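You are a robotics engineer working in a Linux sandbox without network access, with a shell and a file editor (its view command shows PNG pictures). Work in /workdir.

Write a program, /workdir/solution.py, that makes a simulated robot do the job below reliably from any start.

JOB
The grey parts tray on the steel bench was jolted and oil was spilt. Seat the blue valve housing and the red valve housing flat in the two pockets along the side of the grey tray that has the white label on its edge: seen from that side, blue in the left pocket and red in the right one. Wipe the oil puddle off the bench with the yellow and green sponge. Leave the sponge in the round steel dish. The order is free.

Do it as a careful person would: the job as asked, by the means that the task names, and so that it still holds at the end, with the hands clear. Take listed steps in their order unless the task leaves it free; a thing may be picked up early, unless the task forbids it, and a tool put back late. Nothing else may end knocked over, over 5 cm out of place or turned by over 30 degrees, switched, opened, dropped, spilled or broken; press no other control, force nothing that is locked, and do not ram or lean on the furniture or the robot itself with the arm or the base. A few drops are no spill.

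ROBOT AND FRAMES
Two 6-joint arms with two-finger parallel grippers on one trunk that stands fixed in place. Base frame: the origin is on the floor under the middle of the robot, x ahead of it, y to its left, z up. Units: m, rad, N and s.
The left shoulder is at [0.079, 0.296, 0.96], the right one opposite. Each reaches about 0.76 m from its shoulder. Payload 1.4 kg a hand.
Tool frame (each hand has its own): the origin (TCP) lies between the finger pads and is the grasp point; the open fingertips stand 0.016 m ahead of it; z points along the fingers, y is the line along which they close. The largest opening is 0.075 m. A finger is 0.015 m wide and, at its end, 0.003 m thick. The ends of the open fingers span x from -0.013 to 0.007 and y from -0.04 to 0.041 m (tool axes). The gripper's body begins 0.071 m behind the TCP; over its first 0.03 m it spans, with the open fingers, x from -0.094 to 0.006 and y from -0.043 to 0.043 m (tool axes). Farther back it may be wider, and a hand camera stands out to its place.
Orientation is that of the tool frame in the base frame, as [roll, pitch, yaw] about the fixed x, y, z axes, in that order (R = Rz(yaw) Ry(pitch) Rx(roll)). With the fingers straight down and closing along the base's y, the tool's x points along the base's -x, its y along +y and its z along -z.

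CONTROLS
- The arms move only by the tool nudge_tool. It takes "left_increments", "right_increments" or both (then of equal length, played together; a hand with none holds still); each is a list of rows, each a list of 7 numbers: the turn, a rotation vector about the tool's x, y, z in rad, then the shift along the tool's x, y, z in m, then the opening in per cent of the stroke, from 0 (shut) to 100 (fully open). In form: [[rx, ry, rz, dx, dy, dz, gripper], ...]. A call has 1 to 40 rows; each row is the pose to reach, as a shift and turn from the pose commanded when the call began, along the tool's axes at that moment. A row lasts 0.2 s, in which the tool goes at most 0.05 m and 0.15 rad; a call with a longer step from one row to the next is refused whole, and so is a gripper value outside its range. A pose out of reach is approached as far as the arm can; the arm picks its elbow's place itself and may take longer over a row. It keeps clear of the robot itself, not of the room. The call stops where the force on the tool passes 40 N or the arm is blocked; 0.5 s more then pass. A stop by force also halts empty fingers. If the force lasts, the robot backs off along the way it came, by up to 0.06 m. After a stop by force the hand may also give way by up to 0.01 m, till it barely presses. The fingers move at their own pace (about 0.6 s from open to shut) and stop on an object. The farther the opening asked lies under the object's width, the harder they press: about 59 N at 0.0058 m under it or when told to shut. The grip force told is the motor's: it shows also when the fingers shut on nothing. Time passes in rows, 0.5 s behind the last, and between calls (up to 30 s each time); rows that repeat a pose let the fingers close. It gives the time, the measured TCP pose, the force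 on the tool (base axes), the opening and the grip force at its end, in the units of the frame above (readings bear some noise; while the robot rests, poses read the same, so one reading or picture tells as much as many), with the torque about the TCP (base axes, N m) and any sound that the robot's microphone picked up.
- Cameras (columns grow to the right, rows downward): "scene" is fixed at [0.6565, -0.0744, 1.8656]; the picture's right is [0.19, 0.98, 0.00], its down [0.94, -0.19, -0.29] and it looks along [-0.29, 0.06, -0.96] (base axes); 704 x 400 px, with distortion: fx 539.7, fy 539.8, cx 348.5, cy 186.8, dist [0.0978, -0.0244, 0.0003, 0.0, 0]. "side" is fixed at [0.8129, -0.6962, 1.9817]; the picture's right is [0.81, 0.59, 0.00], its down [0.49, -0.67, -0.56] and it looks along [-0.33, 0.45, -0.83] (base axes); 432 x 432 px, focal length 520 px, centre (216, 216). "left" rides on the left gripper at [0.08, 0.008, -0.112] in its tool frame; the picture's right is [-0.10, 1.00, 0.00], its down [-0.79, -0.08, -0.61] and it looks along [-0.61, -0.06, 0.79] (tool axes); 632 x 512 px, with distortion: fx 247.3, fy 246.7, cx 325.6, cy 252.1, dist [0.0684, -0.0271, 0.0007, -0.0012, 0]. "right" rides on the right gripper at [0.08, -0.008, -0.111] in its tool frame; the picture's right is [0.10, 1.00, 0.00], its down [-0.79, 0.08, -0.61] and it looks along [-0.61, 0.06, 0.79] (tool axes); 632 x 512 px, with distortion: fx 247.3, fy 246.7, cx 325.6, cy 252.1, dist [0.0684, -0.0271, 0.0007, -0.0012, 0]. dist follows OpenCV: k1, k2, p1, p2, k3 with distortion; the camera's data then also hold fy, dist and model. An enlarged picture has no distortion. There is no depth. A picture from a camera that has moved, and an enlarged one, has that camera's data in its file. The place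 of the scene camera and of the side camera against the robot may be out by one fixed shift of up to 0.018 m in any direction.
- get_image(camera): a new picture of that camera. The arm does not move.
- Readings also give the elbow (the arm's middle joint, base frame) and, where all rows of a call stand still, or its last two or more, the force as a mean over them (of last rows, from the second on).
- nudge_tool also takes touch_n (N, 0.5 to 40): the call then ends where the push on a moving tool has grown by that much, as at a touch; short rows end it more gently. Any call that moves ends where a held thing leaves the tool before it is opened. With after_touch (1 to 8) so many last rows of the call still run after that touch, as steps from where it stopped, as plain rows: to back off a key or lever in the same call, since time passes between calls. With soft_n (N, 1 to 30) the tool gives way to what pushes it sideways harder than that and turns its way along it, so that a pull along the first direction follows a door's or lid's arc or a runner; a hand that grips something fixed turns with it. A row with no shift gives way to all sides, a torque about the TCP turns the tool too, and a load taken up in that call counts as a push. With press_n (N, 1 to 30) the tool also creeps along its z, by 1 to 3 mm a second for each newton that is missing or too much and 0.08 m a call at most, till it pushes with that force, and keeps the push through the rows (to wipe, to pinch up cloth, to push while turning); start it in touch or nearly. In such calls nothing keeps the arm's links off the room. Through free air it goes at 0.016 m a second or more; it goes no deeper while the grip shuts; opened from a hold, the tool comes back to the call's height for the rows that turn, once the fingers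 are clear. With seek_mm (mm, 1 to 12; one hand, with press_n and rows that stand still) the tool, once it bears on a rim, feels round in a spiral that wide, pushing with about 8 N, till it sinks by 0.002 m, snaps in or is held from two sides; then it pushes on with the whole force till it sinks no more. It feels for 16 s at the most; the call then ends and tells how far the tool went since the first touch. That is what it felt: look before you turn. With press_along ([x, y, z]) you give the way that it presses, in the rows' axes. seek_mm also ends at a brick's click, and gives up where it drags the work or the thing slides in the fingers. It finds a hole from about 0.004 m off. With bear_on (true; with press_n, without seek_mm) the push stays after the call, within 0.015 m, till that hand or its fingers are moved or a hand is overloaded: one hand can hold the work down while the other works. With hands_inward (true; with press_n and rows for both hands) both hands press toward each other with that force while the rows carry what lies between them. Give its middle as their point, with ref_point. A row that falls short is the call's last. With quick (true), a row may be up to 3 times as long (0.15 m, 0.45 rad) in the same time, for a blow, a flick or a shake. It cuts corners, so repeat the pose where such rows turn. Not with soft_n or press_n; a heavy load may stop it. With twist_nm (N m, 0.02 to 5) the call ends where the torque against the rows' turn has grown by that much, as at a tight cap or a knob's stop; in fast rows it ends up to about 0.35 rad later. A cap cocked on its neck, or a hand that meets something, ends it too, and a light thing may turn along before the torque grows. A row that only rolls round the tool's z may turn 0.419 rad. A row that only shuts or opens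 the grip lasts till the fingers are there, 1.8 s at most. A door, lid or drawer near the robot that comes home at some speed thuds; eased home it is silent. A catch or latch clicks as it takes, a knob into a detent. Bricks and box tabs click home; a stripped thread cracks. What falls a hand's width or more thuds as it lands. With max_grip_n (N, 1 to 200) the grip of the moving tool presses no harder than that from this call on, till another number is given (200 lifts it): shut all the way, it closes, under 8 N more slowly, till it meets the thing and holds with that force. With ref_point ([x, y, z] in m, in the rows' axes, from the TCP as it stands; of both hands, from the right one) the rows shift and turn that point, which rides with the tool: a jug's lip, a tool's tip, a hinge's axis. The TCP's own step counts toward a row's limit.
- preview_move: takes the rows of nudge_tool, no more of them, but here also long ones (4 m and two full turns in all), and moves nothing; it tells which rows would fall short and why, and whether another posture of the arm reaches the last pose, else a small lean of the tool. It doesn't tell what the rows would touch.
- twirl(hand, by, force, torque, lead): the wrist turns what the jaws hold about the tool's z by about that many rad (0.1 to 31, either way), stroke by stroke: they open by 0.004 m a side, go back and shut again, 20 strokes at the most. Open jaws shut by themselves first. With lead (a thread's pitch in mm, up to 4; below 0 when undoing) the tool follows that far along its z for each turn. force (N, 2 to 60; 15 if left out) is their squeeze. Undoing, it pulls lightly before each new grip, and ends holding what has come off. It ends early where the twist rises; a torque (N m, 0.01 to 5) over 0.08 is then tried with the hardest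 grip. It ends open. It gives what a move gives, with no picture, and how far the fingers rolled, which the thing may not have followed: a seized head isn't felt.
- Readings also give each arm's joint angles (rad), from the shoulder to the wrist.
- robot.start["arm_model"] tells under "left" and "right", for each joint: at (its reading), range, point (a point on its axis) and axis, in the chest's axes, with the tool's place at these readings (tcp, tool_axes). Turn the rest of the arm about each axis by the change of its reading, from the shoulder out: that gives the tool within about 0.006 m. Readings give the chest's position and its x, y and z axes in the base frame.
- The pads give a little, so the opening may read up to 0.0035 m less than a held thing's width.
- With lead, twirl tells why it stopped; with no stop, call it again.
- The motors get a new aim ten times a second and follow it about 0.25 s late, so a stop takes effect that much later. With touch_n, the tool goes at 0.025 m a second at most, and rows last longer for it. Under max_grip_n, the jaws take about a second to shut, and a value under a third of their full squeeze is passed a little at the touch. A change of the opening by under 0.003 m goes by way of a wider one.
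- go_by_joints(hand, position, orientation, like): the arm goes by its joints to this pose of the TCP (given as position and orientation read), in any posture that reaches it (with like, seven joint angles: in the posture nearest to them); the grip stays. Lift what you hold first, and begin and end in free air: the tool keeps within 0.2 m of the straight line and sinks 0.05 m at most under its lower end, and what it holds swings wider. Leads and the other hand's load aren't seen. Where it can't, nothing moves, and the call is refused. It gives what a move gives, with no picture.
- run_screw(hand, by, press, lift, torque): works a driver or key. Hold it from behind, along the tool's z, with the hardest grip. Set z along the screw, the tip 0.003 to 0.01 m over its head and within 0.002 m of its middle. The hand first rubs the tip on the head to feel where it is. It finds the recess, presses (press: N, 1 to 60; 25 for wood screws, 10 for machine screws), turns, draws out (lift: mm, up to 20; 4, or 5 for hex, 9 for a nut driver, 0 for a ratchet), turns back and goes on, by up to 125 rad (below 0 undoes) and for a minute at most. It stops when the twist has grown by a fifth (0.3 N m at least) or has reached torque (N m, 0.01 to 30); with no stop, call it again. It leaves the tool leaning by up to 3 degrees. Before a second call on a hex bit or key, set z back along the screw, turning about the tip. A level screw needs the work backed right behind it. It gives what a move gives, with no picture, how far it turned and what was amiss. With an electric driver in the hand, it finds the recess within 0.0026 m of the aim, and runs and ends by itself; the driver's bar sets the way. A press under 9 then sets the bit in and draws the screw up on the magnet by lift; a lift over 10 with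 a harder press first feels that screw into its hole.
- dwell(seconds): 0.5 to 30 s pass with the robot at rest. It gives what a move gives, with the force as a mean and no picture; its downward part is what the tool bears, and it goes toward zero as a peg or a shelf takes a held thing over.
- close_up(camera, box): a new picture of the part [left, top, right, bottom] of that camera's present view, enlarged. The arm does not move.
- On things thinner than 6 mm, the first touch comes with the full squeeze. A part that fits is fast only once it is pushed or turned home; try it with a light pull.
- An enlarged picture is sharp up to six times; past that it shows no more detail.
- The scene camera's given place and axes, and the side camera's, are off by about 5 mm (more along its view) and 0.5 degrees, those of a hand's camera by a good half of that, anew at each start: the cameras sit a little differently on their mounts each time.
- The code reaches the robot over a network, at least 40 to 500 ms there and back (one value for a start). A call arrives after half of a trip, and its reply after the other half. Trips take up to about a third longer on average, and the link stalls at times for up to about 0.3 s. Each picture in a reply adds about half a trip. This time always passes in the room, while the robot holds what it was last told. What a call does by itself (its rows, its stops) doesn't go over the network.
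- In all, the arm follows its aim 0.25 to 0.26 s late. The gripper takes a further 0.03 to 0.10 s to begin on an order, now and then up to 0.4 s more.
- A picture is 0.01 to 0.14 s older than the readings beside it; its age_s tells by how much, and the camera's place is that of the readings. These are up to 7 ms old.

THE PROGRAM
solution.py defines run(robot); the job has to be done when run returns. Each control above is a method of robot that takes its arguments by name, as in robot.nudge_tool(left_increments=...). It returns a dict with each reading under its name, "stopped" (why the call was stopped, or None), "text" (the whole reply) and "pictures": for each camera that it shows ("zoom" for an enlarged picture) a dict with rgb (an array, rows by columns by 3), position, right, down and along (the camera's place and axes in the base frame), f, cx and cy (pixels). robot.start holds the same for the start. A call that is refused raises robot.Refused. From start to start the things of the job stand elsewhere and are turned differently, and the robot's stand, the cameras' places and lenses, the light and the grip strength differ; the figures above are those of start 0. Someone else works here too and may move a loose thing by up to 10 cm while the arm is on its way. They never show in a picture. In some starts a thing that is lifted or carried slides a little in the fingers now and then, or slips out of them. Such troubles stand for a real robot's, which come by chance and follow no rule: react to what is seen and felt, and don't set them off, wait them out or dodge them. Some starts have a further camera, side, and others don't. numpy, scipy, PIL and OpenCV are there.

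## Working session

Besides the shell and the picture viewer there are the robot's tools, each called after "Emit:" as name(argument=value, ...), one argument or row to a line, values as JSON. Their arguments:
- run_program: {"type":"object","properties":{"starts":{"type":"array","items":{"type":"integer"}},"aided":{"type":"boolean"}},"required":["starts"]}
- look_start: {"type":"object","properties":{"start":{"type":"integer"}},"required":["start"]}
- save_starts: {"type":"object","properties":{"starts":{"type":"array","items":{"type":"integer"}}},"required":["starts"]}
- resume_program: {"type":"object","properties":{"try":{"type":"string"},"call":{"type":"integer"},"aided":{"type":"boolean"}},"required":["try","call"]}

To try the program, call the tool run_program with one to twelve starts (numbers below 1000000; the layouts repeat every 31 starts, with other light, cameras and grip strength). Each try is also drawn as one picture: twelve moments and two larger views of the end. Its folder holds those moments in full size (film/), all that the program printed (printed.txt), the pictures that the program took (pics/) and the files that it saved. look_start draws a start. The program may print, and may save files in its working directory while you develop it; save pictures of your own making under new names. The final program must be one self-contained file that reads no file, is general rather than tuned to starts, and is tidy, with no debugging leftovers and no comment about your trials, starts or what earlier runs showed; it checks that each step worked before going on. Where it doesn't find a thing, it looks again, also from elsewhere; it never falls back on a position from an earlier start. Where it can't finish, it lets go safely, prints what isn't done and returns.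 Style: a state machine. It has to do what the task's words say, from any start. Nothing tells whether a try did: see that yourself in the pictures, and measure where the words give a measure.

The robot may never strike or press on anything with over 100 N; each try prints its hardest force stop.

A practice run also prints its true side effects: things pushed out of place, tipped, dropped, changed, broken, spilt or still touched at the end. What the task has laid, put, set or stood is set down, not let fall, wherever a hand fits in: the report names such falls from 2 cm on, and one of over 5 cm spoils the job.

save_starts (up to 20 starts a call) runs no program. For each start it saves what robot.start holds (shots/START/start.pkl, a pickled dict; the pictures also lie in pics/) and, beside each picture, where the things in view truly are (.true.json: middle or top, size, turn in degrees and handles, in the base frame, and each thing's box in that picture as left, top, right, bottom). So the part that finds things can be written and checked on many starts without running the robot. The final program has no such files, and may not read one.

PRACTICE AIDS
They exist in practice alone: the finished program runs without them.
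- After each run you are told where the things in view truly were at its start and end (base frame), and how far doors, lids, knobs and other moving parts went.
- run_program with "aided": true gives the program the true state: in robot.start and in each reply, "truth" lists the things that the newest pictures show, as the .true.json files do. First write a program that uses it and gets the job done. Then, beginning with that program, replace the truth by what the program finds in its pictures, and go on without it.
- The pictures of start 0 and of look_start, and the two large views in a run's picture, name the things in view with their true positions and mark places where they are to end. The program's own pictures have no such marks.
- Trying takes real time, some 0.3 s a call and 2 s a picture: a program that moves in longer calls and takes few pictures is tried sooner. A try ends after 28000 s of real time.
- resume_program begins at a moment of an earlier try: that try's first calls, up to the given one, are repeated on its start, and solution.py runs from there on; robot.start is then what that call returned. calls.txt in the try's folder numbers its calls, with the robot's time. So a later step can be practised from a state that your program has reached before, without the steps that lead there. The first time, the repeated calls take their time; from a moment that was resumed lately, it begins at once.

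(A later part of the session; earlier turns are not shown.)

```bash
cd /workdir && sed -n 420,900p solution.py
```

```text
    height = apply(guesses[0], shape.corners())[:, 2].max()
    pad = int((0.8 * max(shape.size) + 0.03) / step)
    view, seen, places = picture.top_view(low - pad * step, high + pad * step, height, step)
    maps = edge_maps(view, seen)
    tint = np.where(seen, shape.tint(*view.transpose(2, 0, 1)), 0.3 if shape.skin else 1).astype(np.float32)
    rows, columns = seen.shape[0] - 2 * pad, seen.shape[1] - 2 * pad

    def mean_over(layers, points, middle):
        cells = np.clip(np.round((points - middle)[:, :2] / step).astype(int) + pad, 0, 2 * pad)
        total = np.zeros((rows, columns), np.float32)
        for layer, (i, j) in zip(layers, cells):
            total += layer[i:i + rows, j:j + columns]
        return total / len(cells)

    matches = []
    for guess in guesses:
        points, tangents = shape.visible_edges(guess, picture.eye)
        on_top = np.flatnonzero(apply(inv(guess), points)[:, 2] > 0.7 * shape.size[2])
        on_top = on_top[::1 + len(on_top) // 150]
        if not len(on_top):
            continue
        points, tangents = points[on_top], tangents[on_top]
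        middle = picture.onto_plane(apply(guess, shape.top), height)
        normals = np.round(np.arctan2(tangents[:, 0], -tangents[:, 1]) * len(maps) / np.pi).astype(int) % len(maps)
        score = mean_over([maps[k] for k in normals], picture.onto_plane(points, height), middle)
        for spots, weight in ((shape.inside, 0.5), (shape.outside, -0.4 * bool(shape.skin))):
            if weight:
                score += weight * mean_over([tint] * len(spots), picture.onto_plane(apply(guess, spots), height), middle)
        i, j = np.unravel_index(score.argmax(), score.shape)
        depth = (picture.eye[2] - apply(guess, shape.top)[2]) / (picture.eye[2] - height)
        matches.append((score[i, j], shifted(guess, (places[i + pad, j + pad] - middle) * depth)))
    matches.sort(key=lambda match: -match[0])
    return [pose for _, pose in matches[:keep]]


def nearest_edges(picture, points, tangents, span, skin):
    """Look across each edge point, about span pixels each way, for an edge that has the skin's colour beside it.

    Returns the pixels, their normals, how far along the normal the edge lies, its strength
    (0 to 1) and whether the point is in plain view.
    """
    pixels = picture.pixels(points)
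    along = picture.pixels(points + 1e-4 * tangents) - pixels
    along /= norm(along, axis=1)[:, None] + 1e-12
    normals = along[:, ::-1] * [1, -1]
    offsets = np.arange(-np.ceil(2 * span) - 2, np.ceil(2 * span) + 2.1, 0.5)
    line = pixels[:, None] + offsets[None, :, None] * normals[:, None]
    strips = [picture.sample(line + k * along[:, None]) for k in (-1.5, 0, 1.5)]
    profile, seen = sum(strip[0] for strip in strips) / 3, strips[1][1]
    slope = norm(profile[:, 2:] - profile[:, :-2], axis=2)
    before, here, after = slope[:, :-2], slope[:, 1:-1], slope[:, 2:]
    contrast = here / (norm(profile[:, 2:-2], axis=2) + 40)
    strength = contrast ** 2 / (contrast ** 2 + 0.02 ** 2) * ((here >= before) & (here > after) & seen[:, :-4] & seen[:, 4:])
    if skin:
        strength *= cv2.dilate(skin(*profile.transpose(2, 0, 1)), np.ones((1, 9)))[:, 2:-2]
    places = offsets[2:-2] + 0.25 * np.clip((after - before) / (2 * here - before - after + 1e-6), -1, 1)
    best = (strength * contrast ** 0.3 * np.exp(-0.5 * (places / span) ** 2)).argmax(axis=1)
    each, middle = np.arange(len(points)), len(offsets) // 2
    return pixels, normals, places[each, best], strength[each, best], seen[:, middle - 3:middle + 4].all(axis=1)


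def refine(picture, shape, start, prior, spread, pivot, slack=0.003):
    """Pull the shape's edges onto those of the picture, from a start up to slack metres off.

    spread holds the standard deviations of the turn (about the pivot) and shift from the prior.
    """
    step = start @ inv(prior)
    change = np.r_[rotation_vector(step[:3, :3]), apply(step, pivot) - pivot]
    scale = picture.focal[0] / norm(start[:3, 3] - picture.eye)
    finest = max(1.0, 0.0005 * scale)
    for span in np.r_[np.geomspace(max(slack * scale, 1.5), finest, 7), finest, finest]:
        pose = perturbed(prior, change, pivot)
        points, tangents = shape.visible_edges(pose, picture.eye)
        if len(points) < 10:
            return Fit(pose, 0, 0, 0)
        pixels, normals, gaps, strength, seen = nearest_edges(picture, points, tangents, span, shape.skin)
        local = apply(inv(pose), points)
        slopes = np.stack([((picture.pixels(apply(perturbed(prior, change + 1e-5 * unit, pivot), local)) - pixels) * normals).sum(axis=1)
                           for unit in np.eye(6)], axis=1) / 1e-5
        update = np.zeros(6)
        for _ in range(3):
            weights = seen * strength / (1 + ((gaps - slopes @ update) / (0.6 * span)) ** 2) ** 2 / span ** 2
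            update = np.linalg.solve(slopes.T @ (weights[:, None] * slopes) + np.diag(spread ** -2.0),
                                     slopes.T @ (weights * gaps) - change / spread ** 2)
        change = change + update
    pose = perturbed(prior, change, pivot)
    support = (seen * strength * np.exp(-0.5 * (gaps / finest) ** 2)).sum() / max(seen.sum(), 20)
    colour = picture.share(shape.tint, apply(pose, shape.inside))
    if shape.skin:
        colour -= picture.share(shape.tint, apply(pose, shape.outside))
    foot, sight = seen & (local[:, 2] < 0.005), picture.eye - pose[:3, 3]
    if shape.walls and foot.any() and sight[2] < 0.9 * norm(sight):
        colour *= ramp(picture.share(shape.walls, apply(pose, local[foot] + 0.012 * UP)), 0.05, 0.3)
    return Fit(pose, support, colour, seen.mean())


def match(picture, shape, guesses, low, high, spread, step=0.002):
    """The few best fits of the shape within the area, best first."""
    fits = [refine(picture, shape, pose, pose, spread, apply(pose, shape.top), 2.5 * step)
            for pose in search(picture, shape, guesses, low, high, step, 3 + len(guesses) // 20)]
    return sorted(fits, key=lambda fit: -fit.score)


def patches(mask, places, least_area):
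    """The connected patches of a top view's mask, each as an array of places, largest first."""
    cell = norm(places[0, 1] - places[0, 0]) ** 2
    count, labels, stats, _ = cv2.connectedComponentsWithStats(mask.astype(np.uint8))
    large = [k for k in range(1, count) if stats[k, cv2.CC_STAT_AREA] * cell >= least_area]
    return sorted((places[labels == k] for k in large), key=len, reverse=True)


def oil_patches(picture, low, high, least_area):
    """The oil-coloured patches that are a little darker and clearly yellower than the steel round them."""
    view, seen, places = picture.top_view(low, high, BENCH, 0.002)
    view = cv2.GaussianBlur(view, (0, 0), 0.8)
    bright = view[..., 1] > 0.5 * np.median(view[seen][:, 1]) if seen.any() else seen
    found = []
    for patch in patches(seen & bright & (oily(*view.transpose(2, 0, 1)) > 0.5), places, least_area):
        hull = cv2.convexHull(patch[:, :2].astype(np.float32))[:, 0]
        rays = outline(1, 1, 0.5, spacing=0.1)[1]
        around = picture.colours(np.c_[hull[(hull @ rays[:, :2].T).argmax(axis=0)], np.full(len(rays), BENCH)] + 0.01 * rays)
        colour = np.median(picture.colours(patch), axis=0)
        steel = around[grey(*around.T) - oily(*around.T) > 0.5]
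        if np.ptp(hull, axis=0).max() < 0.2 and len(steel) > 0.4 * len(rays) and np.mean(around[:, 1] < 0.6 * colour[1]) < 0.15:
            r, g, b = colour / (np.median(steel, axis=0) + 1)
            if g > 0.6 and b / g < 0.9 and abs(r / g - 1) < 0.1:
                found.append(patch)
    return found


def shows_label(picture, tray):
    """Whether the middle of the tray's -x wall is much whiter than the rest of that wall."""
    def brightness(ys):
        points = apply(tray, lattice([-TRAY.size[0] / 2], ys, np.linspace(0.004, 0.012, 5)))
        return picture.sample(picture.pixels(points)[None])[0].min(axis=2)

    beside = np.linspace(0.045, 0.08, 8)
    return np.percentile(brightness(np.linspace(-0.022, 0.022, 30)), 70) > 1.4 * np.median(brightness(np.r_[beside, -beside]))


# ---------------------------------------------------------------- arms and hands

class Setback(Exception):
    """A step did not work, so the job has to be looked over again."""


class Arm:
    """Kinematics of the six joints that move; the elbow stays well bent, as a stretched arm is erratic."""
    JOINTS = [0, 1, 3, 4, 5, 6]
    KEEP_OFF_LIMITS = np.array([0.05, 0.05, 0.72, 0.04, 0.05, 0.05])
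    LEVER = 0.05

    def __init__(self, start, side):
        model = start['arm_model'][side]
        chest = frame(start['chest position'], np.transpose(start['chest axes']))
        self.home = np.array(model['at'])[self.JOINTS]
        self.limits = np.array(model['range'])[self.JOINTS].T
        self.low, self.high = self.limits + [self.KEEP_OFF_LIMITS, -self.KEEP_OFF_LIMITS]
        self.points = apply(chest, np.array(model['point'])[self.JOINTS])
        axes = np.array(model['axis'])[self.JOINTS] @ chest[:3, :3].T
        self.axes = axes / norm(axes, axis=1)[:, None]
        self.tool = chest @ frame(model['tcp'], Rotation.from_matrix(np.transpose(model['tool_axes'])).as_matrix())

    def forward(self, angles):
        """The tool's pose, and each joint's point and axis."""
        turn, shift, points, axes = np.eye(3), np.zeros(3), [], []
        for point, axis, change in zip(self.points, self.axes, angles - self.home):
            points.append(turn @ point + shift)
            axes.append(turn @ axis)
            turn = turn @ rotation(axis * change)
            shift = points[-1] - turn @ point
        return frame(shift, turn) @ self.tool, np.array(points), np.array(axes)

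    def inverse(self, pose, seed, limits=None):
        """The joint angles that come nearest to the pose; its position counts most."""
        low, high = (self.low, self.high) if limits is None else limits
        angles = np.clip(seed, low, high)
        for _ in range(25):
            reached, points, axes = self.forward(angles)
            error = np.r_[pose[:3, 3] - reached[:3, 3], self.LEVER * rotation_vector(pose[:3, :3] @ reached[:3, :3].T)]
            slopes = np.r_[np.cross(axes, reached[:3, 3] - points).T, self.LEVER * axes.T]
            for _ in range(2):
                step = np.linalg.solve(slopes.T @ slopes + 1e-5 * np.eye(6), slopes.T @ error)
                slopes[:, ((angles <= low) & (step < 0)) | ((angles >= high) & (step > 0))] = 0
            if abs(step).max() < 1e-4:
                break
            angles = np.clip(angles + step * min(1, 0.4 / abs(step).max()), low, high)
        return angles

    def margin(self, pose):
        """How far the joints stay from their limits at the pose; negative if it is out of reach."""
        angles = self.inverse(pose, self.home)
        reached = self.forward(angles)[0]
        if distance(pose, reached) > 0.001 or angle_between(pose, reached) > 0.01:
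            return -1.0
        return np.minimum(angles - self.low, self.high - angles).min()


def finger_points(opening, side):
    """Corners of a finger's cross-sections, from its root to its tip, in the tool's frame."""
    return np.array([[(x, side * (opening / 2 + y), z) for x in (far, (far + near) / 2, near) for y in (0, thickness)]
                     for z, far, near, thickness in FINGER])


def both_fingers(opening):
    return np.r_[finger_points(opening, -1), finger_points(opening, 1)].reshape(-1, 3)


def hand_points(opening):
    return np.r_[both_fingers(opening), HAND_BODY]


# Points on the gripper's body, the camera and the wrist, in the tool's frame.
HAND_BODY = np.r_[lattice((-0.094, -0.07, -0.03, 0.01), np.linspace(-0.05, 0.05, 6), [-0.071]),
                  lattice((-0.094, 0.01), (-0.05, 0, 0.05), [-0.11]),
                  lattice((0.06, 0.105), (-0.03, 0, 0.03), (-0.095, -0.135)),
                  lattice((-0.085, -0.005), (-0.04, 0.04), (-0.15, -0.2))]


class Camera:
    """Takes pictures; `lens` is a picture that stands for the camera's whole view."""

    def __init__(self, robot, name):
        self.robot, self.name = robot, name
        self.lens = Picture(robot.start['pictures'][name])

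    def picture(self, around=None):
        """A new picture: the whole view, or a close-up of the given points."""
        if around is None:
            return Picture(self.robot.get_image(camera=self.name)['pictures'][self.name])
        return Picture(self.robot.close_up(camera=self.name, box=self.lens.box_around(around))['pictures']['zoom'])


class Hand:
    """One arm with its gripper and camera.

    The motors' readings are off by a turn about the tool's point and a shift. `correct` learns
    both from what the camera sees; `pose` and all goals are in the frame of the map.
    """
    FRICTION_LAG = np.array([3.5, 12.5, 6.5, 3.5, 5.5, 4.5]) / 1000
    FULL_LAG_FROM = np.array([5, 3, 4, 10, 4, 3]) / 1000
    ROWS_A_CALL = 18

    def __init__(self, robot, side):
        self.robot, self.side = robot, side
        self.arm, self.camera = Arm(robot.start, side), Camera(robot, side)
        self.turn_error, self.shift_error, self.doubt = np.eye(3), np.zeros(3), 0.04
        self.load, self.in_hand = None, None
        self.wanted_opening = FULL_OPENING
        self.read(robot.start)
        self.lead = np.zeros(6)
        self.mount, self.mount_error = inv(self.reading) @ self.camera.lens.pose, self.find_mount_error()
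        self.sign = 1 if side == 'left' else -1
        self.parking = tool_pose((0.22, 0.48 * self.sign, 1.0), 0.8 * self.sign)

    def find_mount_error(self):
        """How the camera sits off its given place, from where it shows the open fingers."""
        lens, shifts = self.camera.lens, (0, -0.005, 0.005)
        fits = [refine(lens, OPEN_FINGERS, self.reading @ frame(shift), self.reading, np.repeat([0.003, 0.004], 3), lens.eye, 0.004)
                for shift in lattice(shifts, shifts, shifts)]
        best = max(fits, key=lambda fit: fit.support)
        return inv(best.pose) @ self.reading if best.support > 0.7 else np.eye(4)

    def read(self, reply):
        def value(name):
            return reply[f'{self.side}_{name}']

        self.reading = frame(value('position'), Rotation.from_euler('xyz', value('orientation')).as_matrix())
        self.angles = self.arm.inverse(self.reading, np.array(value('joint angles'))[Arm.JOINTS], self.arm.limits)
        self.opening, self.squeeze = value('opening'), value('grasp_force')

    @property
    def pose(self):
        return frame(self.reading[:3, 3] + self.shift_error, self.turn_error @ self.reading[:3, :3])

    @property
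    def load_pose(self):
        return self.pose @ self.in_hand

    def as_read(self, pose):
        return frame(pose[:3, 3] - self.shift_error, self.turn_error.T @ pose[:3, :3])

    def correct(self, correction):
        pose = correction @ self.pose
        self.shift_error = pose[:3, 3] - self.reading[:3, 3]
        self.turn_error = Rotation.from_matrix(pose[:3, :3] @ self.reading[:3, :3].T).as_matrix()
        self.doubt = 0.018

    def forget_errors(self):
        self.turn_error, self.shift_error[2], self.doubt = np.eye(3), 0, 0.04

    def margin(self, pose):
        """The joints' margin at the pose, both as the motors read it and as the hand truly leans."""
        as_read = self.as_read(pose)
        margin = self.arm.margin(as_read)
        return margin if margin < 0 else min(margin, self.arm.margin(frame(as_read[:3, 3], pose[:3, :3])))

    def holding(self, pose):
        """The tool's pose that puts the load at this pose."""
        return pose @ inv(self.in_hand)

    def picture(self, around=None):
        self.camera.lens.pose = self.pose @ self.mount_error @ self.mount
        picture = self.camera.picture(around)
        picture.pose = self.pose @ self.mount_error @ inv(self.reading) @ picture.pose
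        for side in (-1, 1):
            finger = finger_points(self.opening, side)
            for part in (finger[:5], finger[4:]):
                picture.hide(apply(self.pose, part.reshape(-1, 3)))
        picture.hide(apply(self.pose, lattice((-0.094, 0.008), (-0.055, 0.055), (-0.071, -0.13))))
        return picture

    def row(self, change):
        return [float(value) for value in (*rotation_vector(change[:3, :3]), *change[:3, 3], 100 * self.wanted_opening / FULL_OPENING)]

    def send(self, rows, **options):
        """Returns whether all rows were played."""
        reply = self.robot.nudge_tool(**{f'{self.side}_increments': rows}, **options)
        self.read(reply)
        stop = reply['stopped']
        if stop:
            self.lead = np.zeros(6)
        if self.load is not None and (self.opening < 0.012 or self.squeeze < 2):
            name, self.load = self.load.name, None
            raise Setback(f'the {name} is not in the fingers')
        if stop and 'held thing' not in stop:
            raise Setback(f'the {self.side} hand was stopped: {stop}')
        return not stop

    def follow(self, poses, **options):
        """Pass through poses as read, aiming each joint ahead by what its friction makes it lag."""
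        angles, aim = self.angles, self.angles + self.lead
        origin = last = self.arm.forward(aim)[0]
        rows, recent = [], 0
        for pose in poses:
            step = self.arm.inverse(pose, angles) - angles
            angles, recent = angles + step, 0.7 * recent + step
            lag = self.FRICTION_LAG * np.tanh(recent / self.FULL_LAG_FROM)
            goal = self.arm.forward(angles + lag)[0]
            pieces = int(max(distance(last, goal) / 0.045, angle_between(last, goal) / 0.135)) + 1
            rows += [self.row(inv(origin) @ self.arm.forward(part)[0]) for part in np.linspace(aim, angles + lag, pieces + 1)[1:]]
            aim, last = angles + lag, goal
        played = self.send(rows, **options)
        if played:
            short = angles - self.angles
            self.lead = lag + 0.5 * short * min(1, 0.02 / (abs(short).max() + 1e-9))
        return played

    def move(self, goal, stride=0.03, within=None, **options):
        """Go straight to the goal, or as near as the arm can, and correct till within that distance."""
        goal = self.as_read(goal)
        path = tool_path(self.reading, goal, stride)[1:]
        while len(path) > self.ROWS_A_CALL:
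            self.follow(path[:self.ROWS_A_CALL], **options)
            path = tool_path(self.reading, goal, stride)[1:][-(len(path) - self.ROWS_A_CALL):]
        for _ in range(4):
            played = self.follow(path, **options)
            nearest = self.arm.forward(self.arm.inverse(goal, self.angles))[0]
            if played and (within is None or miss(self.reading, nearest) < within):
                break
            if played and self.reading[2, 3] > nearest[2, 3] + 0.014:
                raise Setback(f'something holds the {self.side} hand up')
            path = tool_path(self.reading, goal, stride)[1:]

    def rub(self, goal, force):
        """Go to the goal and back, pressing down with this force."""
        path = tool_path(self.reading, self.as_read(goal), max(0.01, distance(self.pose, goal) / 16))
        down = [float(value) for value in -UP @ self.pose[:3, :3]]
        self.follow(path[1:] + path[-2::-1], press_n=force, press_along=down)

    def set_opening(self, opening, **options):
        self.wanted_opening = opening
        self.send([self.row(np.eye(4))], **options)

    def grip(self, shape, in_hand, opening, force):
        self.load, self.in_hand = shape, in_hand
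        self.set_opening(opening, max_grip_n=force)

    def release(self, opening):
        self.load = None
        self.set_opening(opening)


# ---------------------------------------------------------------- the map of the bench

@dataclass
class Block:
    """An upright obstacle with rounded corners that stands on the bench; hollow if it has a wall."""
    pose: np.ndarray
    size: tuple
    radius: float = 0.0
    wall: float = np.inf

    def gaps(self, points):
        """The distance of each point from the block, negative inside it."""
        local = apply(inv(self.pose), points)
        past = abs(local[:, :2]) - np.array(self.size[:2]) / 2 + self.radius
        beside = norm(np.maximum(past, 0), axis=1) + np.minimum(past.max(axis=1), 0) - self.radius
        beside = np.maximum(beside, -beside - self.wall)
        above = local[:, 2] - self.size[2]
        return np.where((beside > 0) & (above > 0), np.hypot(beside, above), np.maximum(beside, above))


def clearance(blocks, points):
    """The least distance of the points from the bench and the blocks."""
    return min([points[:, 2].min() - BENCH] + [block.gaps(points).min() for block in blocks])


class Map:
    """Where the things of the job, the oil and the other things within the hands' range are."""

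    def __init__(self):
        self.things, self.others, self.oil = {}, [], None

    def __getitem__(self, shape):
        return self.things[shape]

    def __contains__(self, shape):
        return shape in self.things

    def missing(self):
        return [shape for shape, postures in POSTURES.items() if self.things.keys().isdisjoint(postures)]

    def complete(self):
        return not self.missing() and self.oil is not None

    def forget(self, *shapes):
        for shape in shapes:
            self.things.pop(shape, None)

    def place(self, shape, pose):
        """Note a thing's pose; what lies in it goes along."""
        for other in [other for other in self.things if self.base_of(other) is shape]:
            self.things[other] = pose @ inv(self[shape]) @ self[other]
        self.things[shape] = pose

    def base_at(self, shape, pose):
        """The tray or the dish, if the shape at this pose would lie on it."""
        for base in (TRAY, DISH):
            if shape not in (TRAY, DISH) and base in self:
                if Block(self[base], (*base.size[:2], 1), base.radius).gaps(apply(pose, shape.corners())).min() < -0.003:
                    return base
        return None

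    def base_of(self, shape):
        return self.base_at(shape, self[shape])

    def showing(self, shape, pose):
        """The shape without its lower edges where they are sunk in the tray or the dish."""
        base = self.base_at(shape, pose)
        if base and pose[2, 3] < BENCH + base.size[2]:
            return replace(shape, edges=shape.edges[shape.edges[:, 0, 2] > 0.01])
        return shape

    def pocket(self, housing):
        """The pose of the housing when it is seated."""
        return self[TRAY] @ level(-POCKET_X, POCKET_Y if housing is BLUE else -POCKET_Y, POCKET_FLOOR, np.pi / 2)

    def in_pocket(self, housing, pose):
        """Whether the housing at this pose has all its lower corners down in its pocket."""
        pocket = self.pocket(housing)
        highest = apply(inv(pocket) @ pose, housing.corners())[::2, 2].max()
        return sideways(pose, pocket) < 0.006 and highest < 0.0048

    def blanks(self):
        """The poses of the two other housings, which fill the tray's far pockets."""
        if TRAY not in self:
            return []
        return [self[TRAY] @ level(POCKET_X, y, POCKET_FLOOR, np.pi / 2) for y in (-POCKET_Y, POCKET_Y)]

    def blocks(self, *but):
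        blocks = [Block(pose, shape.size, shape.radius) for shape, pose in self.things.items() if shape not in (DISH, *but)]
        if DISH in self:
            blocks.append(Block(self[DISH], DISH.size, DISH.radius, wall=0.012))
            blocks.append(Block(self[DISH], (*DISH.size[:2], DISH_FLOOR), DISH.radius))
        return blocks + [Block(pose, BLUE.size) for pose in self.blanks()] + self.others

    def solids(self, *but, margin=0.002):
        """The corners of the things, to mask them in pictures."""
        return [apply(pose, shape.corners(margin)) for shape, pose in self.things.items() if shape not in but]
```

```bash
cd /workdir && sed -n 900,1300p solution.py
```

```text
    def free_spots(self, shape):
        """Places amid the known things, hence on the bench, with room for the shape at any turn."""
        known = np.concatenate(self.solids())
        low, high = known.min(axis=0) + 0.04, known.max(axis=0) - 0.04
        spots = lattice(np.arange(low[0], high[0], 0.02), np.arange(low[1], high[1], 0.02), [BENCH + 0.005])
        room = np.min([block.gaps(spots) for block in self.blocks(shape)], axis=0)
        if self.oil is not None:
            room = np.minimum(room, norm(spots[:, None] - self.oil[::5], axis=2).min(axis=1) + 0.015)
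        return spots[room > norm(shape.size[:2]) / 2 + 0.02, :2]

    def note_others(self, picture):
        """Outline the green tray with its parts and the tall teal code reader."""
        self.others = []
        for tint, seen_at, height, least_area in ((green, 0.016, 0.045, 0.004), (teal, 0.155, 0.17, 0.001)):
            view, seen, places = picture.top_view(WORK_AREA[0], WORK_AREA[1] + (0.1, 0), BENCH + seen_at, 0.003)
            for patch in patches(seen & (tint(*view.transpose(2, 0, 1)) > 0.4), places, least_area):
                middle, size, degrees = cv2.minAreaRect(patch[:, :2].astype(np.float32))
                self.others.append(Block(level(*middle, BENCH, np.radians(degrees)), (*size, height)))


# ---------------------------------------------------------------- seeing

# How far a fit may turn and shift from its guess: standard deviations about and along x, y, z.
FROM_AFAR = np.array([0.003, 0.003, 0.1, 0.02, 0.02, 0.02])
FROM_HAND = np.array([0.06, 0.06, 0.1, 0.01, 0.01, 0.01])
ANY_LEAN = np.array([0.2, 0.2, 0.1, 0.01, 0.01, 0.01])


def turned(pose, yaws):
    return [pose @ level(0, 0, 0, yaw) for yaw in yaws]


def about(pose, shape):
    """The pose and a few slight turns of it."""
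    return turned(pose, [0.0] if shape is DISH else np.radians([0, -4, 4, -8, 8]))


def leaned(poses, lean, pivot, shares):
    """The poses, and each of them leaned about the pivot and raised by all blends of these shares."""
    changes = lattice(shares, shares, [0], [0], [0], shares) * (lean, lean, 0, 0, 0, 0.012)
    return poses[:1] + [perturbed(pose, change, pivot) for change in changes for pose in poses]


def best_near(picture, shape, guesses, reach, spread):
    """The best good fit within reach of the guesses, or None."""
    middle = guesses[0][:2, 3]
    step = 0.002 if reach > 0.03 or shape in (TRAY, DISH) else 0.001
    fits = match(picture, shape, guesses, middle - reach, middle + reach, spread, step)
    fits.append(refine(picture, shape, guesses[0], guesses[0], spread, apply(guesses[0], shape.top), 0.004))
    return max((fit for fit in fits if fit.good), key=lambda fit: fit.score, default=None)


class Eyes:
    """Keeps the map and the hands' poses up to date from pictures."""
    STRIPS = ((0.1, 0.56), (-0.25, 0.25), (-0.62, -0.1))

    def __init__(self, robot, bench):
        self.bench = bench
        self.fixed = [Camera(robot, name) for name in ('scene', 'side') if name in robot.start['pictures']]

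    def survey(self):
        """Map the bench with the fixed cameras, dropping from the map what they do not show."""
        bench, overview = self.bench, self.fixed[0].picture()
        for shape, postures in POSTURES.items():
            if not any(self.confirm(overview, posture) for posture in postures):
                bench.forget(*postures)
                any(self.spot(shape, *view) for view in self.views(overview))
        bench.note_others(overview.without(*bench.solids()))
        if bench.oil is None:
            any(self.spot_oil(*view) for view in self.views(overview))

    def views(self, overview):
        """Camera, picture and area: the overview first, then close-ups, then the other camera."""
        yield self.fixed[0], overview, *WORK_AREA
        for camera, strip in product(self.fixed, self.STRIPS):
            low, high = np.c_[WORK_AREA[:, 0], strip]
            yield camera, camera.picture(lattice(*zip(low, high), [BENCH])), low, high

    def note_resting(self, picture, shape, pose):
        """Map a pose seen from afar, slid along the line of sight to the height at which the thing rests."""
        height = BENCH + {None: 0, TRAY: POCKET_FLOOR, DISH: DISH_FLOOR}[self.bench.base_at(shape, pose)]
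        place = picture.onto_plane(apply(pose, shape.top), height + shape.size[2])
        self.bench.things[shape] = level(*place[:2], height, yaw_of(pose))

    def confirm(self, picture, shape):
        """Whether the thing still lies about where the map has it."""
        if shape not in self.bench:
            return False
        known = self.bench[shape]
        fit = best_near(picture, self.bench.showing(shape, known), about(known, shape), 0.02, FROM_AFAR)
        if fit is None or fit.support < 0.7:
            return False
        self.note_resting(picture, shape, fit.pose)
        return True

    def spot(self, shape, camera, picture, low, high):
        """Whether the shape shows within the area, and in a close-up too."""
        spread = FROM_AFAR if camera in self.fixed else FROM_HAND
        blanks = [] if shape is TRAY else self.bench.blanks()
        guesses = turned(level(*(low + high) / 2, BENCH, 0), shape.yaws)
        for candidate in match(picture, shape, guesses, low, high, spread):
            if candidate.support > 0.4 and all(sideways(candidate.pose, blank) > 0.015 for blank in blanks):
                close = camera.picture(apply(candidate.pose, shape.corners(0.04)))
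                if self.identify(close, shape, candidate.pose, spread):
                    return True
        return False

    def identify(self, picture, shape, pose, spread):
        """Whether the shape shows at about this pose; it counts as tipped over only if that fits clearly better.

        The sponge has to match well, since a corner of the green tray looks somewhat like it.
        """
        guesses = [guess for end in turned(pose, (0, np.pi) if shape in (BLUE, RED) else [0]) for guess in about(end, shape)]
        fits = {posture: best_near(picture, self.bench.showing(posture, pose), guesses, 0.01, spread) for posture in POSTURES[shape]}
        fits = {posture: fit for posture, fit in fits.items() if fit and (shape is not SPONGE or fit.score > 1.05)}
        if fits:
            best = max(fits, key=lambda posture: fits[posture].support - 0.05 * bool(posture.rolls))
            self.note_resting(picture, best, fits[best].pose)
        return bool(fits)

    def spot_oil(self, camera, picture, low, high):
        """Whether the puddle shows within the area; glare may split it, so a close-up adds the rest."""
        found = oil_patches(picture.without(*self.bench.solids()), low, high, 0.002)
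        if found:
            self.bench.oil = max(found[0], self.oil_near(camera, found[0]), key=len)
        return bool(found)

    def oil_near(self, camera, puddle):
        """The places with oil that a close-up shows at and beside the puddle's place."""
        low, high = puddle[:, :2].min(axis=0) - 0.055, puddle[:, :2].max(axis=0) + 0.055
        picture = camera.picture(lattice(*zip(low, high), [BENCH])).without(*self.bench.solids(margin=0.008))
        return np.concatenate([np.empty((0, 3)), *oil_patches(picture, low, high, 2e-5)])

    def sight(self, hand, shape, wide=False):
        """Look at a thing, and at what it lies on, with the hand's camera.

        A close look that fails is followed by a wide one, which also finds a thing that was moved.
        """
        bench = self.bench
        picture = hand.picture(None if wide else apply(hand.pose, lattice((-0.045, 0.06), (-0.06, 0.06), [0.02])))
        if hand.load is not None:
            self.sight_load(hand, picture)
        for thing in filter(None, (bench.base_of(shape), shape)):
            fit = self.find(hand, picture, thing, wide)
            if fit is None and wide:
                raise Setback(f'the {hand.side} camera does not show the {thing.name}')
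            if not wide and (fit is None or fit.support < 0.72):
                return self.sight(hand, shape, True)
            if bench.base_at(thing, fit.pose) is None and tilt_of(fit.pose) < 0.17:
                picture.pose = self.register(hand, thing, fit.pose) @ picture.pose
            else:
                bench.place(thing, fit.pose)

    def find(self, hand, picture, shape, wide):
        """The best fit in a hand's picture, trying ever looser guesses until one is clearly right."""
        bench, known = self.bench, self.bench[shape]
        if shape in (TRAY, DISH):
            picture = picture.without(*bench.solids(TRAY, DISH))
        if bench.base_of(shape) is None:
            spread, lean, pivot = FROM_HAND, 0.08, hand.pose[:3, 3]
        else:
            spread, lean, pivot = ANY_LEAN, 0.25, known[:3, 3]
        attempts = [(about(known, shape), 0.015, 0)]
        if wide:
            attempts = [(leaned(about(known, shape), lean, pivot, (-1, 0, 1)), 0.04, 0.88),
                        (leaned(about(known, shape), lean, pivot, (-1.4, -0.5, 0.5, 1.4)), 0.05, 0.75),
                        (turned(level(*known[:3, 3], 0), shape.yaws), 0.13, 0)]
        fits = []
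        for guesses, reach, enough in attempts:
            fits += filter(None, [best_near(picture, bench.showing(shape, known), guesses, reach, spread)])
            if any(fit.support > enough for fit in fits):
                break
        return max(fits, key=lambda fit: fit.score, default=None)

    def register(self, hand, shape, seen):
        """Learn the hand's error from a thing that stands flat on the bench; returns the correction.

        A misfit too large to be the hand's means that the thing has been moved.
        """
        known = self.bench[shape]
        flat = perturbed(seen, np.r_[np.cross(seen[:3, 2], UP), 0, 0, 0], hand.pose[:3, 3])
        turn = wrapped(yaw_of(flat) - yaw_of(known), np.pi)
        if sideways(flat, known) < hand.doubt and abs(turn) < 0.14:
            pose = level(*known[:2, 3], BENCH, yaw_of(flat) - turn)
        else:
            pose = level(*flat[:2, 3], BENCH, yaw_of(flat))
        correction = pose @ inv(seen)
        self.bench.place(shape, pose)
        hand.correct(correction)
        return correction

    def sight_load(self, hand, picture):
        """Measure how the load sits in the fingers, then mask it in the picture."""
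        load = hand.load
        if load is SPONGE:
            held = picture.share(load.skin, apply(hand.load_pose, load.inside * (1, 0.5, 1))) > 0.3
        else:
            shape = self.bench.showing(load, hand.load_pose)
            swings = [hand.pose @ frame(axes=rotation((0, swing, 0))) @ hand.in_hand for swing in np.radians([0, -12, 12, -24, 24])]
            fit = refine(picture, shape, swings[0], swings[0], ANY_LEAN, hand.pose[:3, 3], 0.004)
            if fit.support < 0.8:
                fit = max(filter(None, (fit, best_near(picture, shape, swings, 0.025, ANY_LEAN))), key=lambda fit: fit.score)
            held = fit.good
            if held:
                hand.in_hand = inv(hand.pose) @ fit.pose
        if not held:
            raise Setback(f'the {load.name} does not sit in the fingers as it should')
        picture.hide(apply(hand.load_pose, load.corners(0.006 if load is SPONGE else 0)))


# ---------------------------------------------------------------- planning

@dataclass
class Grasp:
    """The tool's pose in the thing's frame, and the openings before and at the grip."""
    tool: np.ndarray
    opening: float
    width: float
    cost: float


@dataclass
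class Plan:
    """A way to deal with a thing: grip it for its task, grip it to move it (relay), or hook and pull it."""
    hand: Hand
    shape: Shape
    grasp: Grasp = None
    cost: float = 200.0
    relay: bool = False
    pull: np.ndarray = None


TIP_HEIGHT = 0.0105
SPONGE_WAIST = 0.032
HOOK_OPENING = 0.003
EASY_REACH = 0.47
ROLL = np.radians(68)
ANY_TURN = np.radians([0, 180, 15, 195, -15, 165, 30, 210, -30, 150, 60, 240, -60, 120, 90, 270])


@lru_cache
def grasps(shape):
    """The ways to grip the thing from above, best first, with leans that extend the arm's reach."""
    if shape is SPONGE:
        ways, most_roll = [(turn, SPONGE_WAIST, FULL_OPENING, 0) for turn in (0, 2)], 8
    else:
        length, width = shape.size[:2]
        ways, most_roll = [(turn, width, width + room, cost) for turn in (0, 2) for room, cost in ((0.026, 0), (0.014, 6))], 12
        ways += [(turn, length, FULL_OPENING, 22) for turn in (1, 3)]
    found = []
    for (turn, width, opening, cost), pitch, roll in product(ways, range(-36, 37, 4), range(-most_roll, most_roll + 1, 4)):
        tool = tool_pose((0, 0, 0), turn * np.pi / 2, np.radians([roll, pitch, 0]))
        pad = apply(tool, (-0.002, 0, 0.008))
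        tool[:3, 3] = -pad[0], -pad[1], TIP_HEIGHT - apply(tool, both_fingers(width))[:, 2].min()
        found.append(Grasp(tool, opening, width, cost + 0.5 * abs(pitch) + 0.01 * pitch ** 2 + 2.5 * abs(roll)))
    return sorted(found, key=lambda grasp: grasp.cost)


def rolled_back(shape):
    """A tipped housing, in its own frame, rolled on one edge so far back that it settles on its next face."""
    roll = frame(axes=rotation((ROLL if shape.rolls == 3 else -ROLL, 0, 0)))
    corners = apply(roll, shape.corners())
    return shifted(roll, (0, -corners[:, 1].mean(), -corners[:, 2].min()))


@lru_cache
def working_grasps(shape):
    """The grasps that serve the thing's task: for a tipped housing, those that still point down after the roll."""
    if not shape.rolls:
        return grasps(shape)
    found = [grasp for grasp in grasps(shape) if (rolled_back(shape) @ grasp.tool)[2, 2] < -0.79]
    return [replace(grasp, cost=grasp.cost - found[0].cost) for grasp in found]


def hooks(shape, outward):
    """The ways to hold the shut fingers, leaning over the thing, behind the middle of one side; best first."""
    found, height = [], shape.size[2] / 2
    for side, roll, pitch in product((-1, 1), range(0, 51, 5), range(-20, 31, 10)):
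        tool = tool_pose((0, 0, 0), np.arctan2(outward[1], outward[0]) - side * np.pi / 2, np.radians([side * roll, -pitch, 0]))
        behind = abs(outward @ shape.size) / 2 + height * np.tan(np.radians(roll + 10)) + 0.009
        tool[:3, 3] = behind * outward + height * UP - apply(tool, (0, 0, FINGER[-1, 0]))
        found.append(Grasp(tool, HOOK_OPENING, 0, (18 if shape is SPONGE else 45) + 0.2 * (roll + abs(pitch))))
    return sorted(found, key=lambda hook: hook.cost)


def squared(in_hand):
    """The pose in the tool's frame into which the shutting pads press a box."""
    across = in_hand[:3, abs(in_hand[1, :3]).argmax()]
    pose = frame(axes=rotation(np.cross(across * np.sign(across[1]), (0, 1, 0)))) @ in_hand
    pose[1, 3] = 0
    return pose


def reach_cost(hand, pose):
    """Nothing well within the arm's reach, more near a joint's limit, infinite beyond it."""
    margin = hand.margin(raised(pose, 0.025))
    margin = margin if margin < 0 else min(margin, hand.margin(pose))
    return np.inf if margin < 0 else 100 * max(0, 0.12 - margin)


def best_place(hand, in_hand, opening, blocks, poses):
    """Of several poses for a load, the one that suits the hand best, with its cost; earlier ones are preferred."""
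    best, least = poses[0], np.inf
    for rank, pose in enumerate(poses):
        tool = pose @ inv(in_hand)
        fingers, body = (clearance(blocks, apply(tool, points)) for points in (both_fingers(opening), HAND_BODY))
        cost = 0.5 * rank + 20000 * max(0, 0.002 - min(fingers, body)) + 800 * max(0, 0.024 - body)
        if cost < least and (cost := cost + reach_cost(hand, tool)) < least:
            best, least = pose, cost
    return best, least


def plan_grasp(hand, shape, bench, ways, stations):
    """The cheapest of the ways that is in reach, clear and in view and can bring the thing to one pose of each station."""
    best, blocks, foot = Plan(hand, shape), bench.blocks(shape), apply(bench[shape], shape.corners()[::2])
    for grasp in ways:
        if grasp.cost >= best.cost:
            break
        tool = bench[shape] @ grasp.tool
        gap = clearance(blocks, apply(tool, hand_points(grasp.opening)))
        sight_lines = np.linspace(foot, (tool @ hand.mount)[:3, 3], 20)[1:8].reshape(-1, 3)
        view_blocked = bench.base_of(shape) is None and clearance(blocks, sight_lines) < 0
        cost = grasp.cost + 4000 * max(0, 0.009 - gap) + 45 * view_blocked + 3 * angle_between(tool, hand.pose)
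        if gap > 0.002 and cost < best.cost and (cost := cost + reach_cost(hand, tool)) < best.cost:
            cost += sum(best_place(hand, squared(inv(grasp.tool)), grasp.width, blocks, poses)[1] for poses in stations)
            if cost < best.cost:
                best = Plan(hand, shape, grasp, cost)
    return best


def plan_hook(hand, shape, bench):
    """The cheapest way to slide a thing that lies too far out toward the hand's shoulder."""
    best, blocks, pose = Plan(hand, shape), bench.blocks(shape), bench[shape]
    rim = apply(pose, outline(*shape.size[:2], shape.radius, (0, 0, 0.014), 0.01)[0])
    offset = (pose[:3, 3] - hand.arm.points[0]) * (1, 1, 0)
    for outward in np.array([(1, 0, 0), (-1, 0, 0), (0, 1, 0), (0, -1, 0)]):
        way, slide = -pose[:3, :3] @ outward, 0.0
        while slide < 0.105 and norm(offset + slide * way) > EASY_REACH and clearance(blocks, rim + (slide + 0.02) * way) > 0.008:
            slide += 0.01
        if norm(offset + slide * way) > norm(offset) - 0.025:
            continue
        for hook in hooks(shape, outward):
            tool, pull = pose @ hook.tool, (slide + 0.007) * way
            cost = hook.cost + 100 * max(0, norm(offset + slide * way) - EASY_REACH) + 3 * angle_between(tool, hand.pose)
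            swept = np.concatenate([apply(tool, hand_points(hook.opening)) + part for part in np.linspace(0, pull, 5)])
            if cost < best.cost and clearance(blocks, swept) > 0.008 and (cost := cost + reach_cost(hand, tool)) < best.cost:
                best = Plan(hand, shape, hook, cost, pull=tool[:3, :3].T @ pull)
    return best


def travel(hand, bench, goal, within=0.005):
    """Go to the goal no higher than is needed to clear everything on the way."""
    points, margin = hand_points(max(hand.opening, hand.wanted_opening)), 0.03
    if hand.load is not None:
        load = lattice(np.linspace(-0.5, 0.5, 5), np.linspace(-0.5, 0.5, 3), (0, 1)) * hand.load.size
        points, margin = np.r_[points, apply(hand.in_hand, load)], 0.014
    start, blocks = hand.pose, bench.blocks()
    for height in min(start[2, 3], goal[2, 3]) + np.arange(0, 0.25, 0.005):
        first, second = (raised(pose, max(0, height - pose[2, 3])) for pose in (start, goal))
        if clearance(blocks, np.concatenate([apply(pose, points) for pose in tool_path(first, second, 0.015)])) > margin:
            break
    stride = 0.03 if hand.load is None else 0.02
    if distance(start, first) > 0.003:
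        hand.move(first, 0.015, 0.005)
    if distance(second, goal) > 0.003:
        hand.move(second, stride, 0.008)
        stride = 0.012
    hand.move(goal, stride, within)


def vantage(place, height):
    """A pose of the tool from which its camera shows the place clear of the fingers."""
    return tool_pose((place[0], place[1], BENCH + height), 0, (0, -0.3, 0))


# ---------------------------------------------------------------- the job

class State(Enum):
    SURVEY = auto()
    SEARCH = auto()
    CHOOSE = auto()
    READ_LABEL = auto()
    APPROACH = auto()
    FETCH = auto()
    PICK = auto()
    ROLL_OVER = auto()
    SEAT = auto()
    WIPE = auto()
    STOW = auto()
    CHECK_BENCH = auto()
    PUT_DOWN = auto()
    RECOVER = auto()
    FINISH = auto()


class Job:
    """The state machine: each state is the method of that name, which returns the next state."""
    MOST_TRIES = 7
    MOST_SETBACKS = 24
    EASY_COST = 22
```

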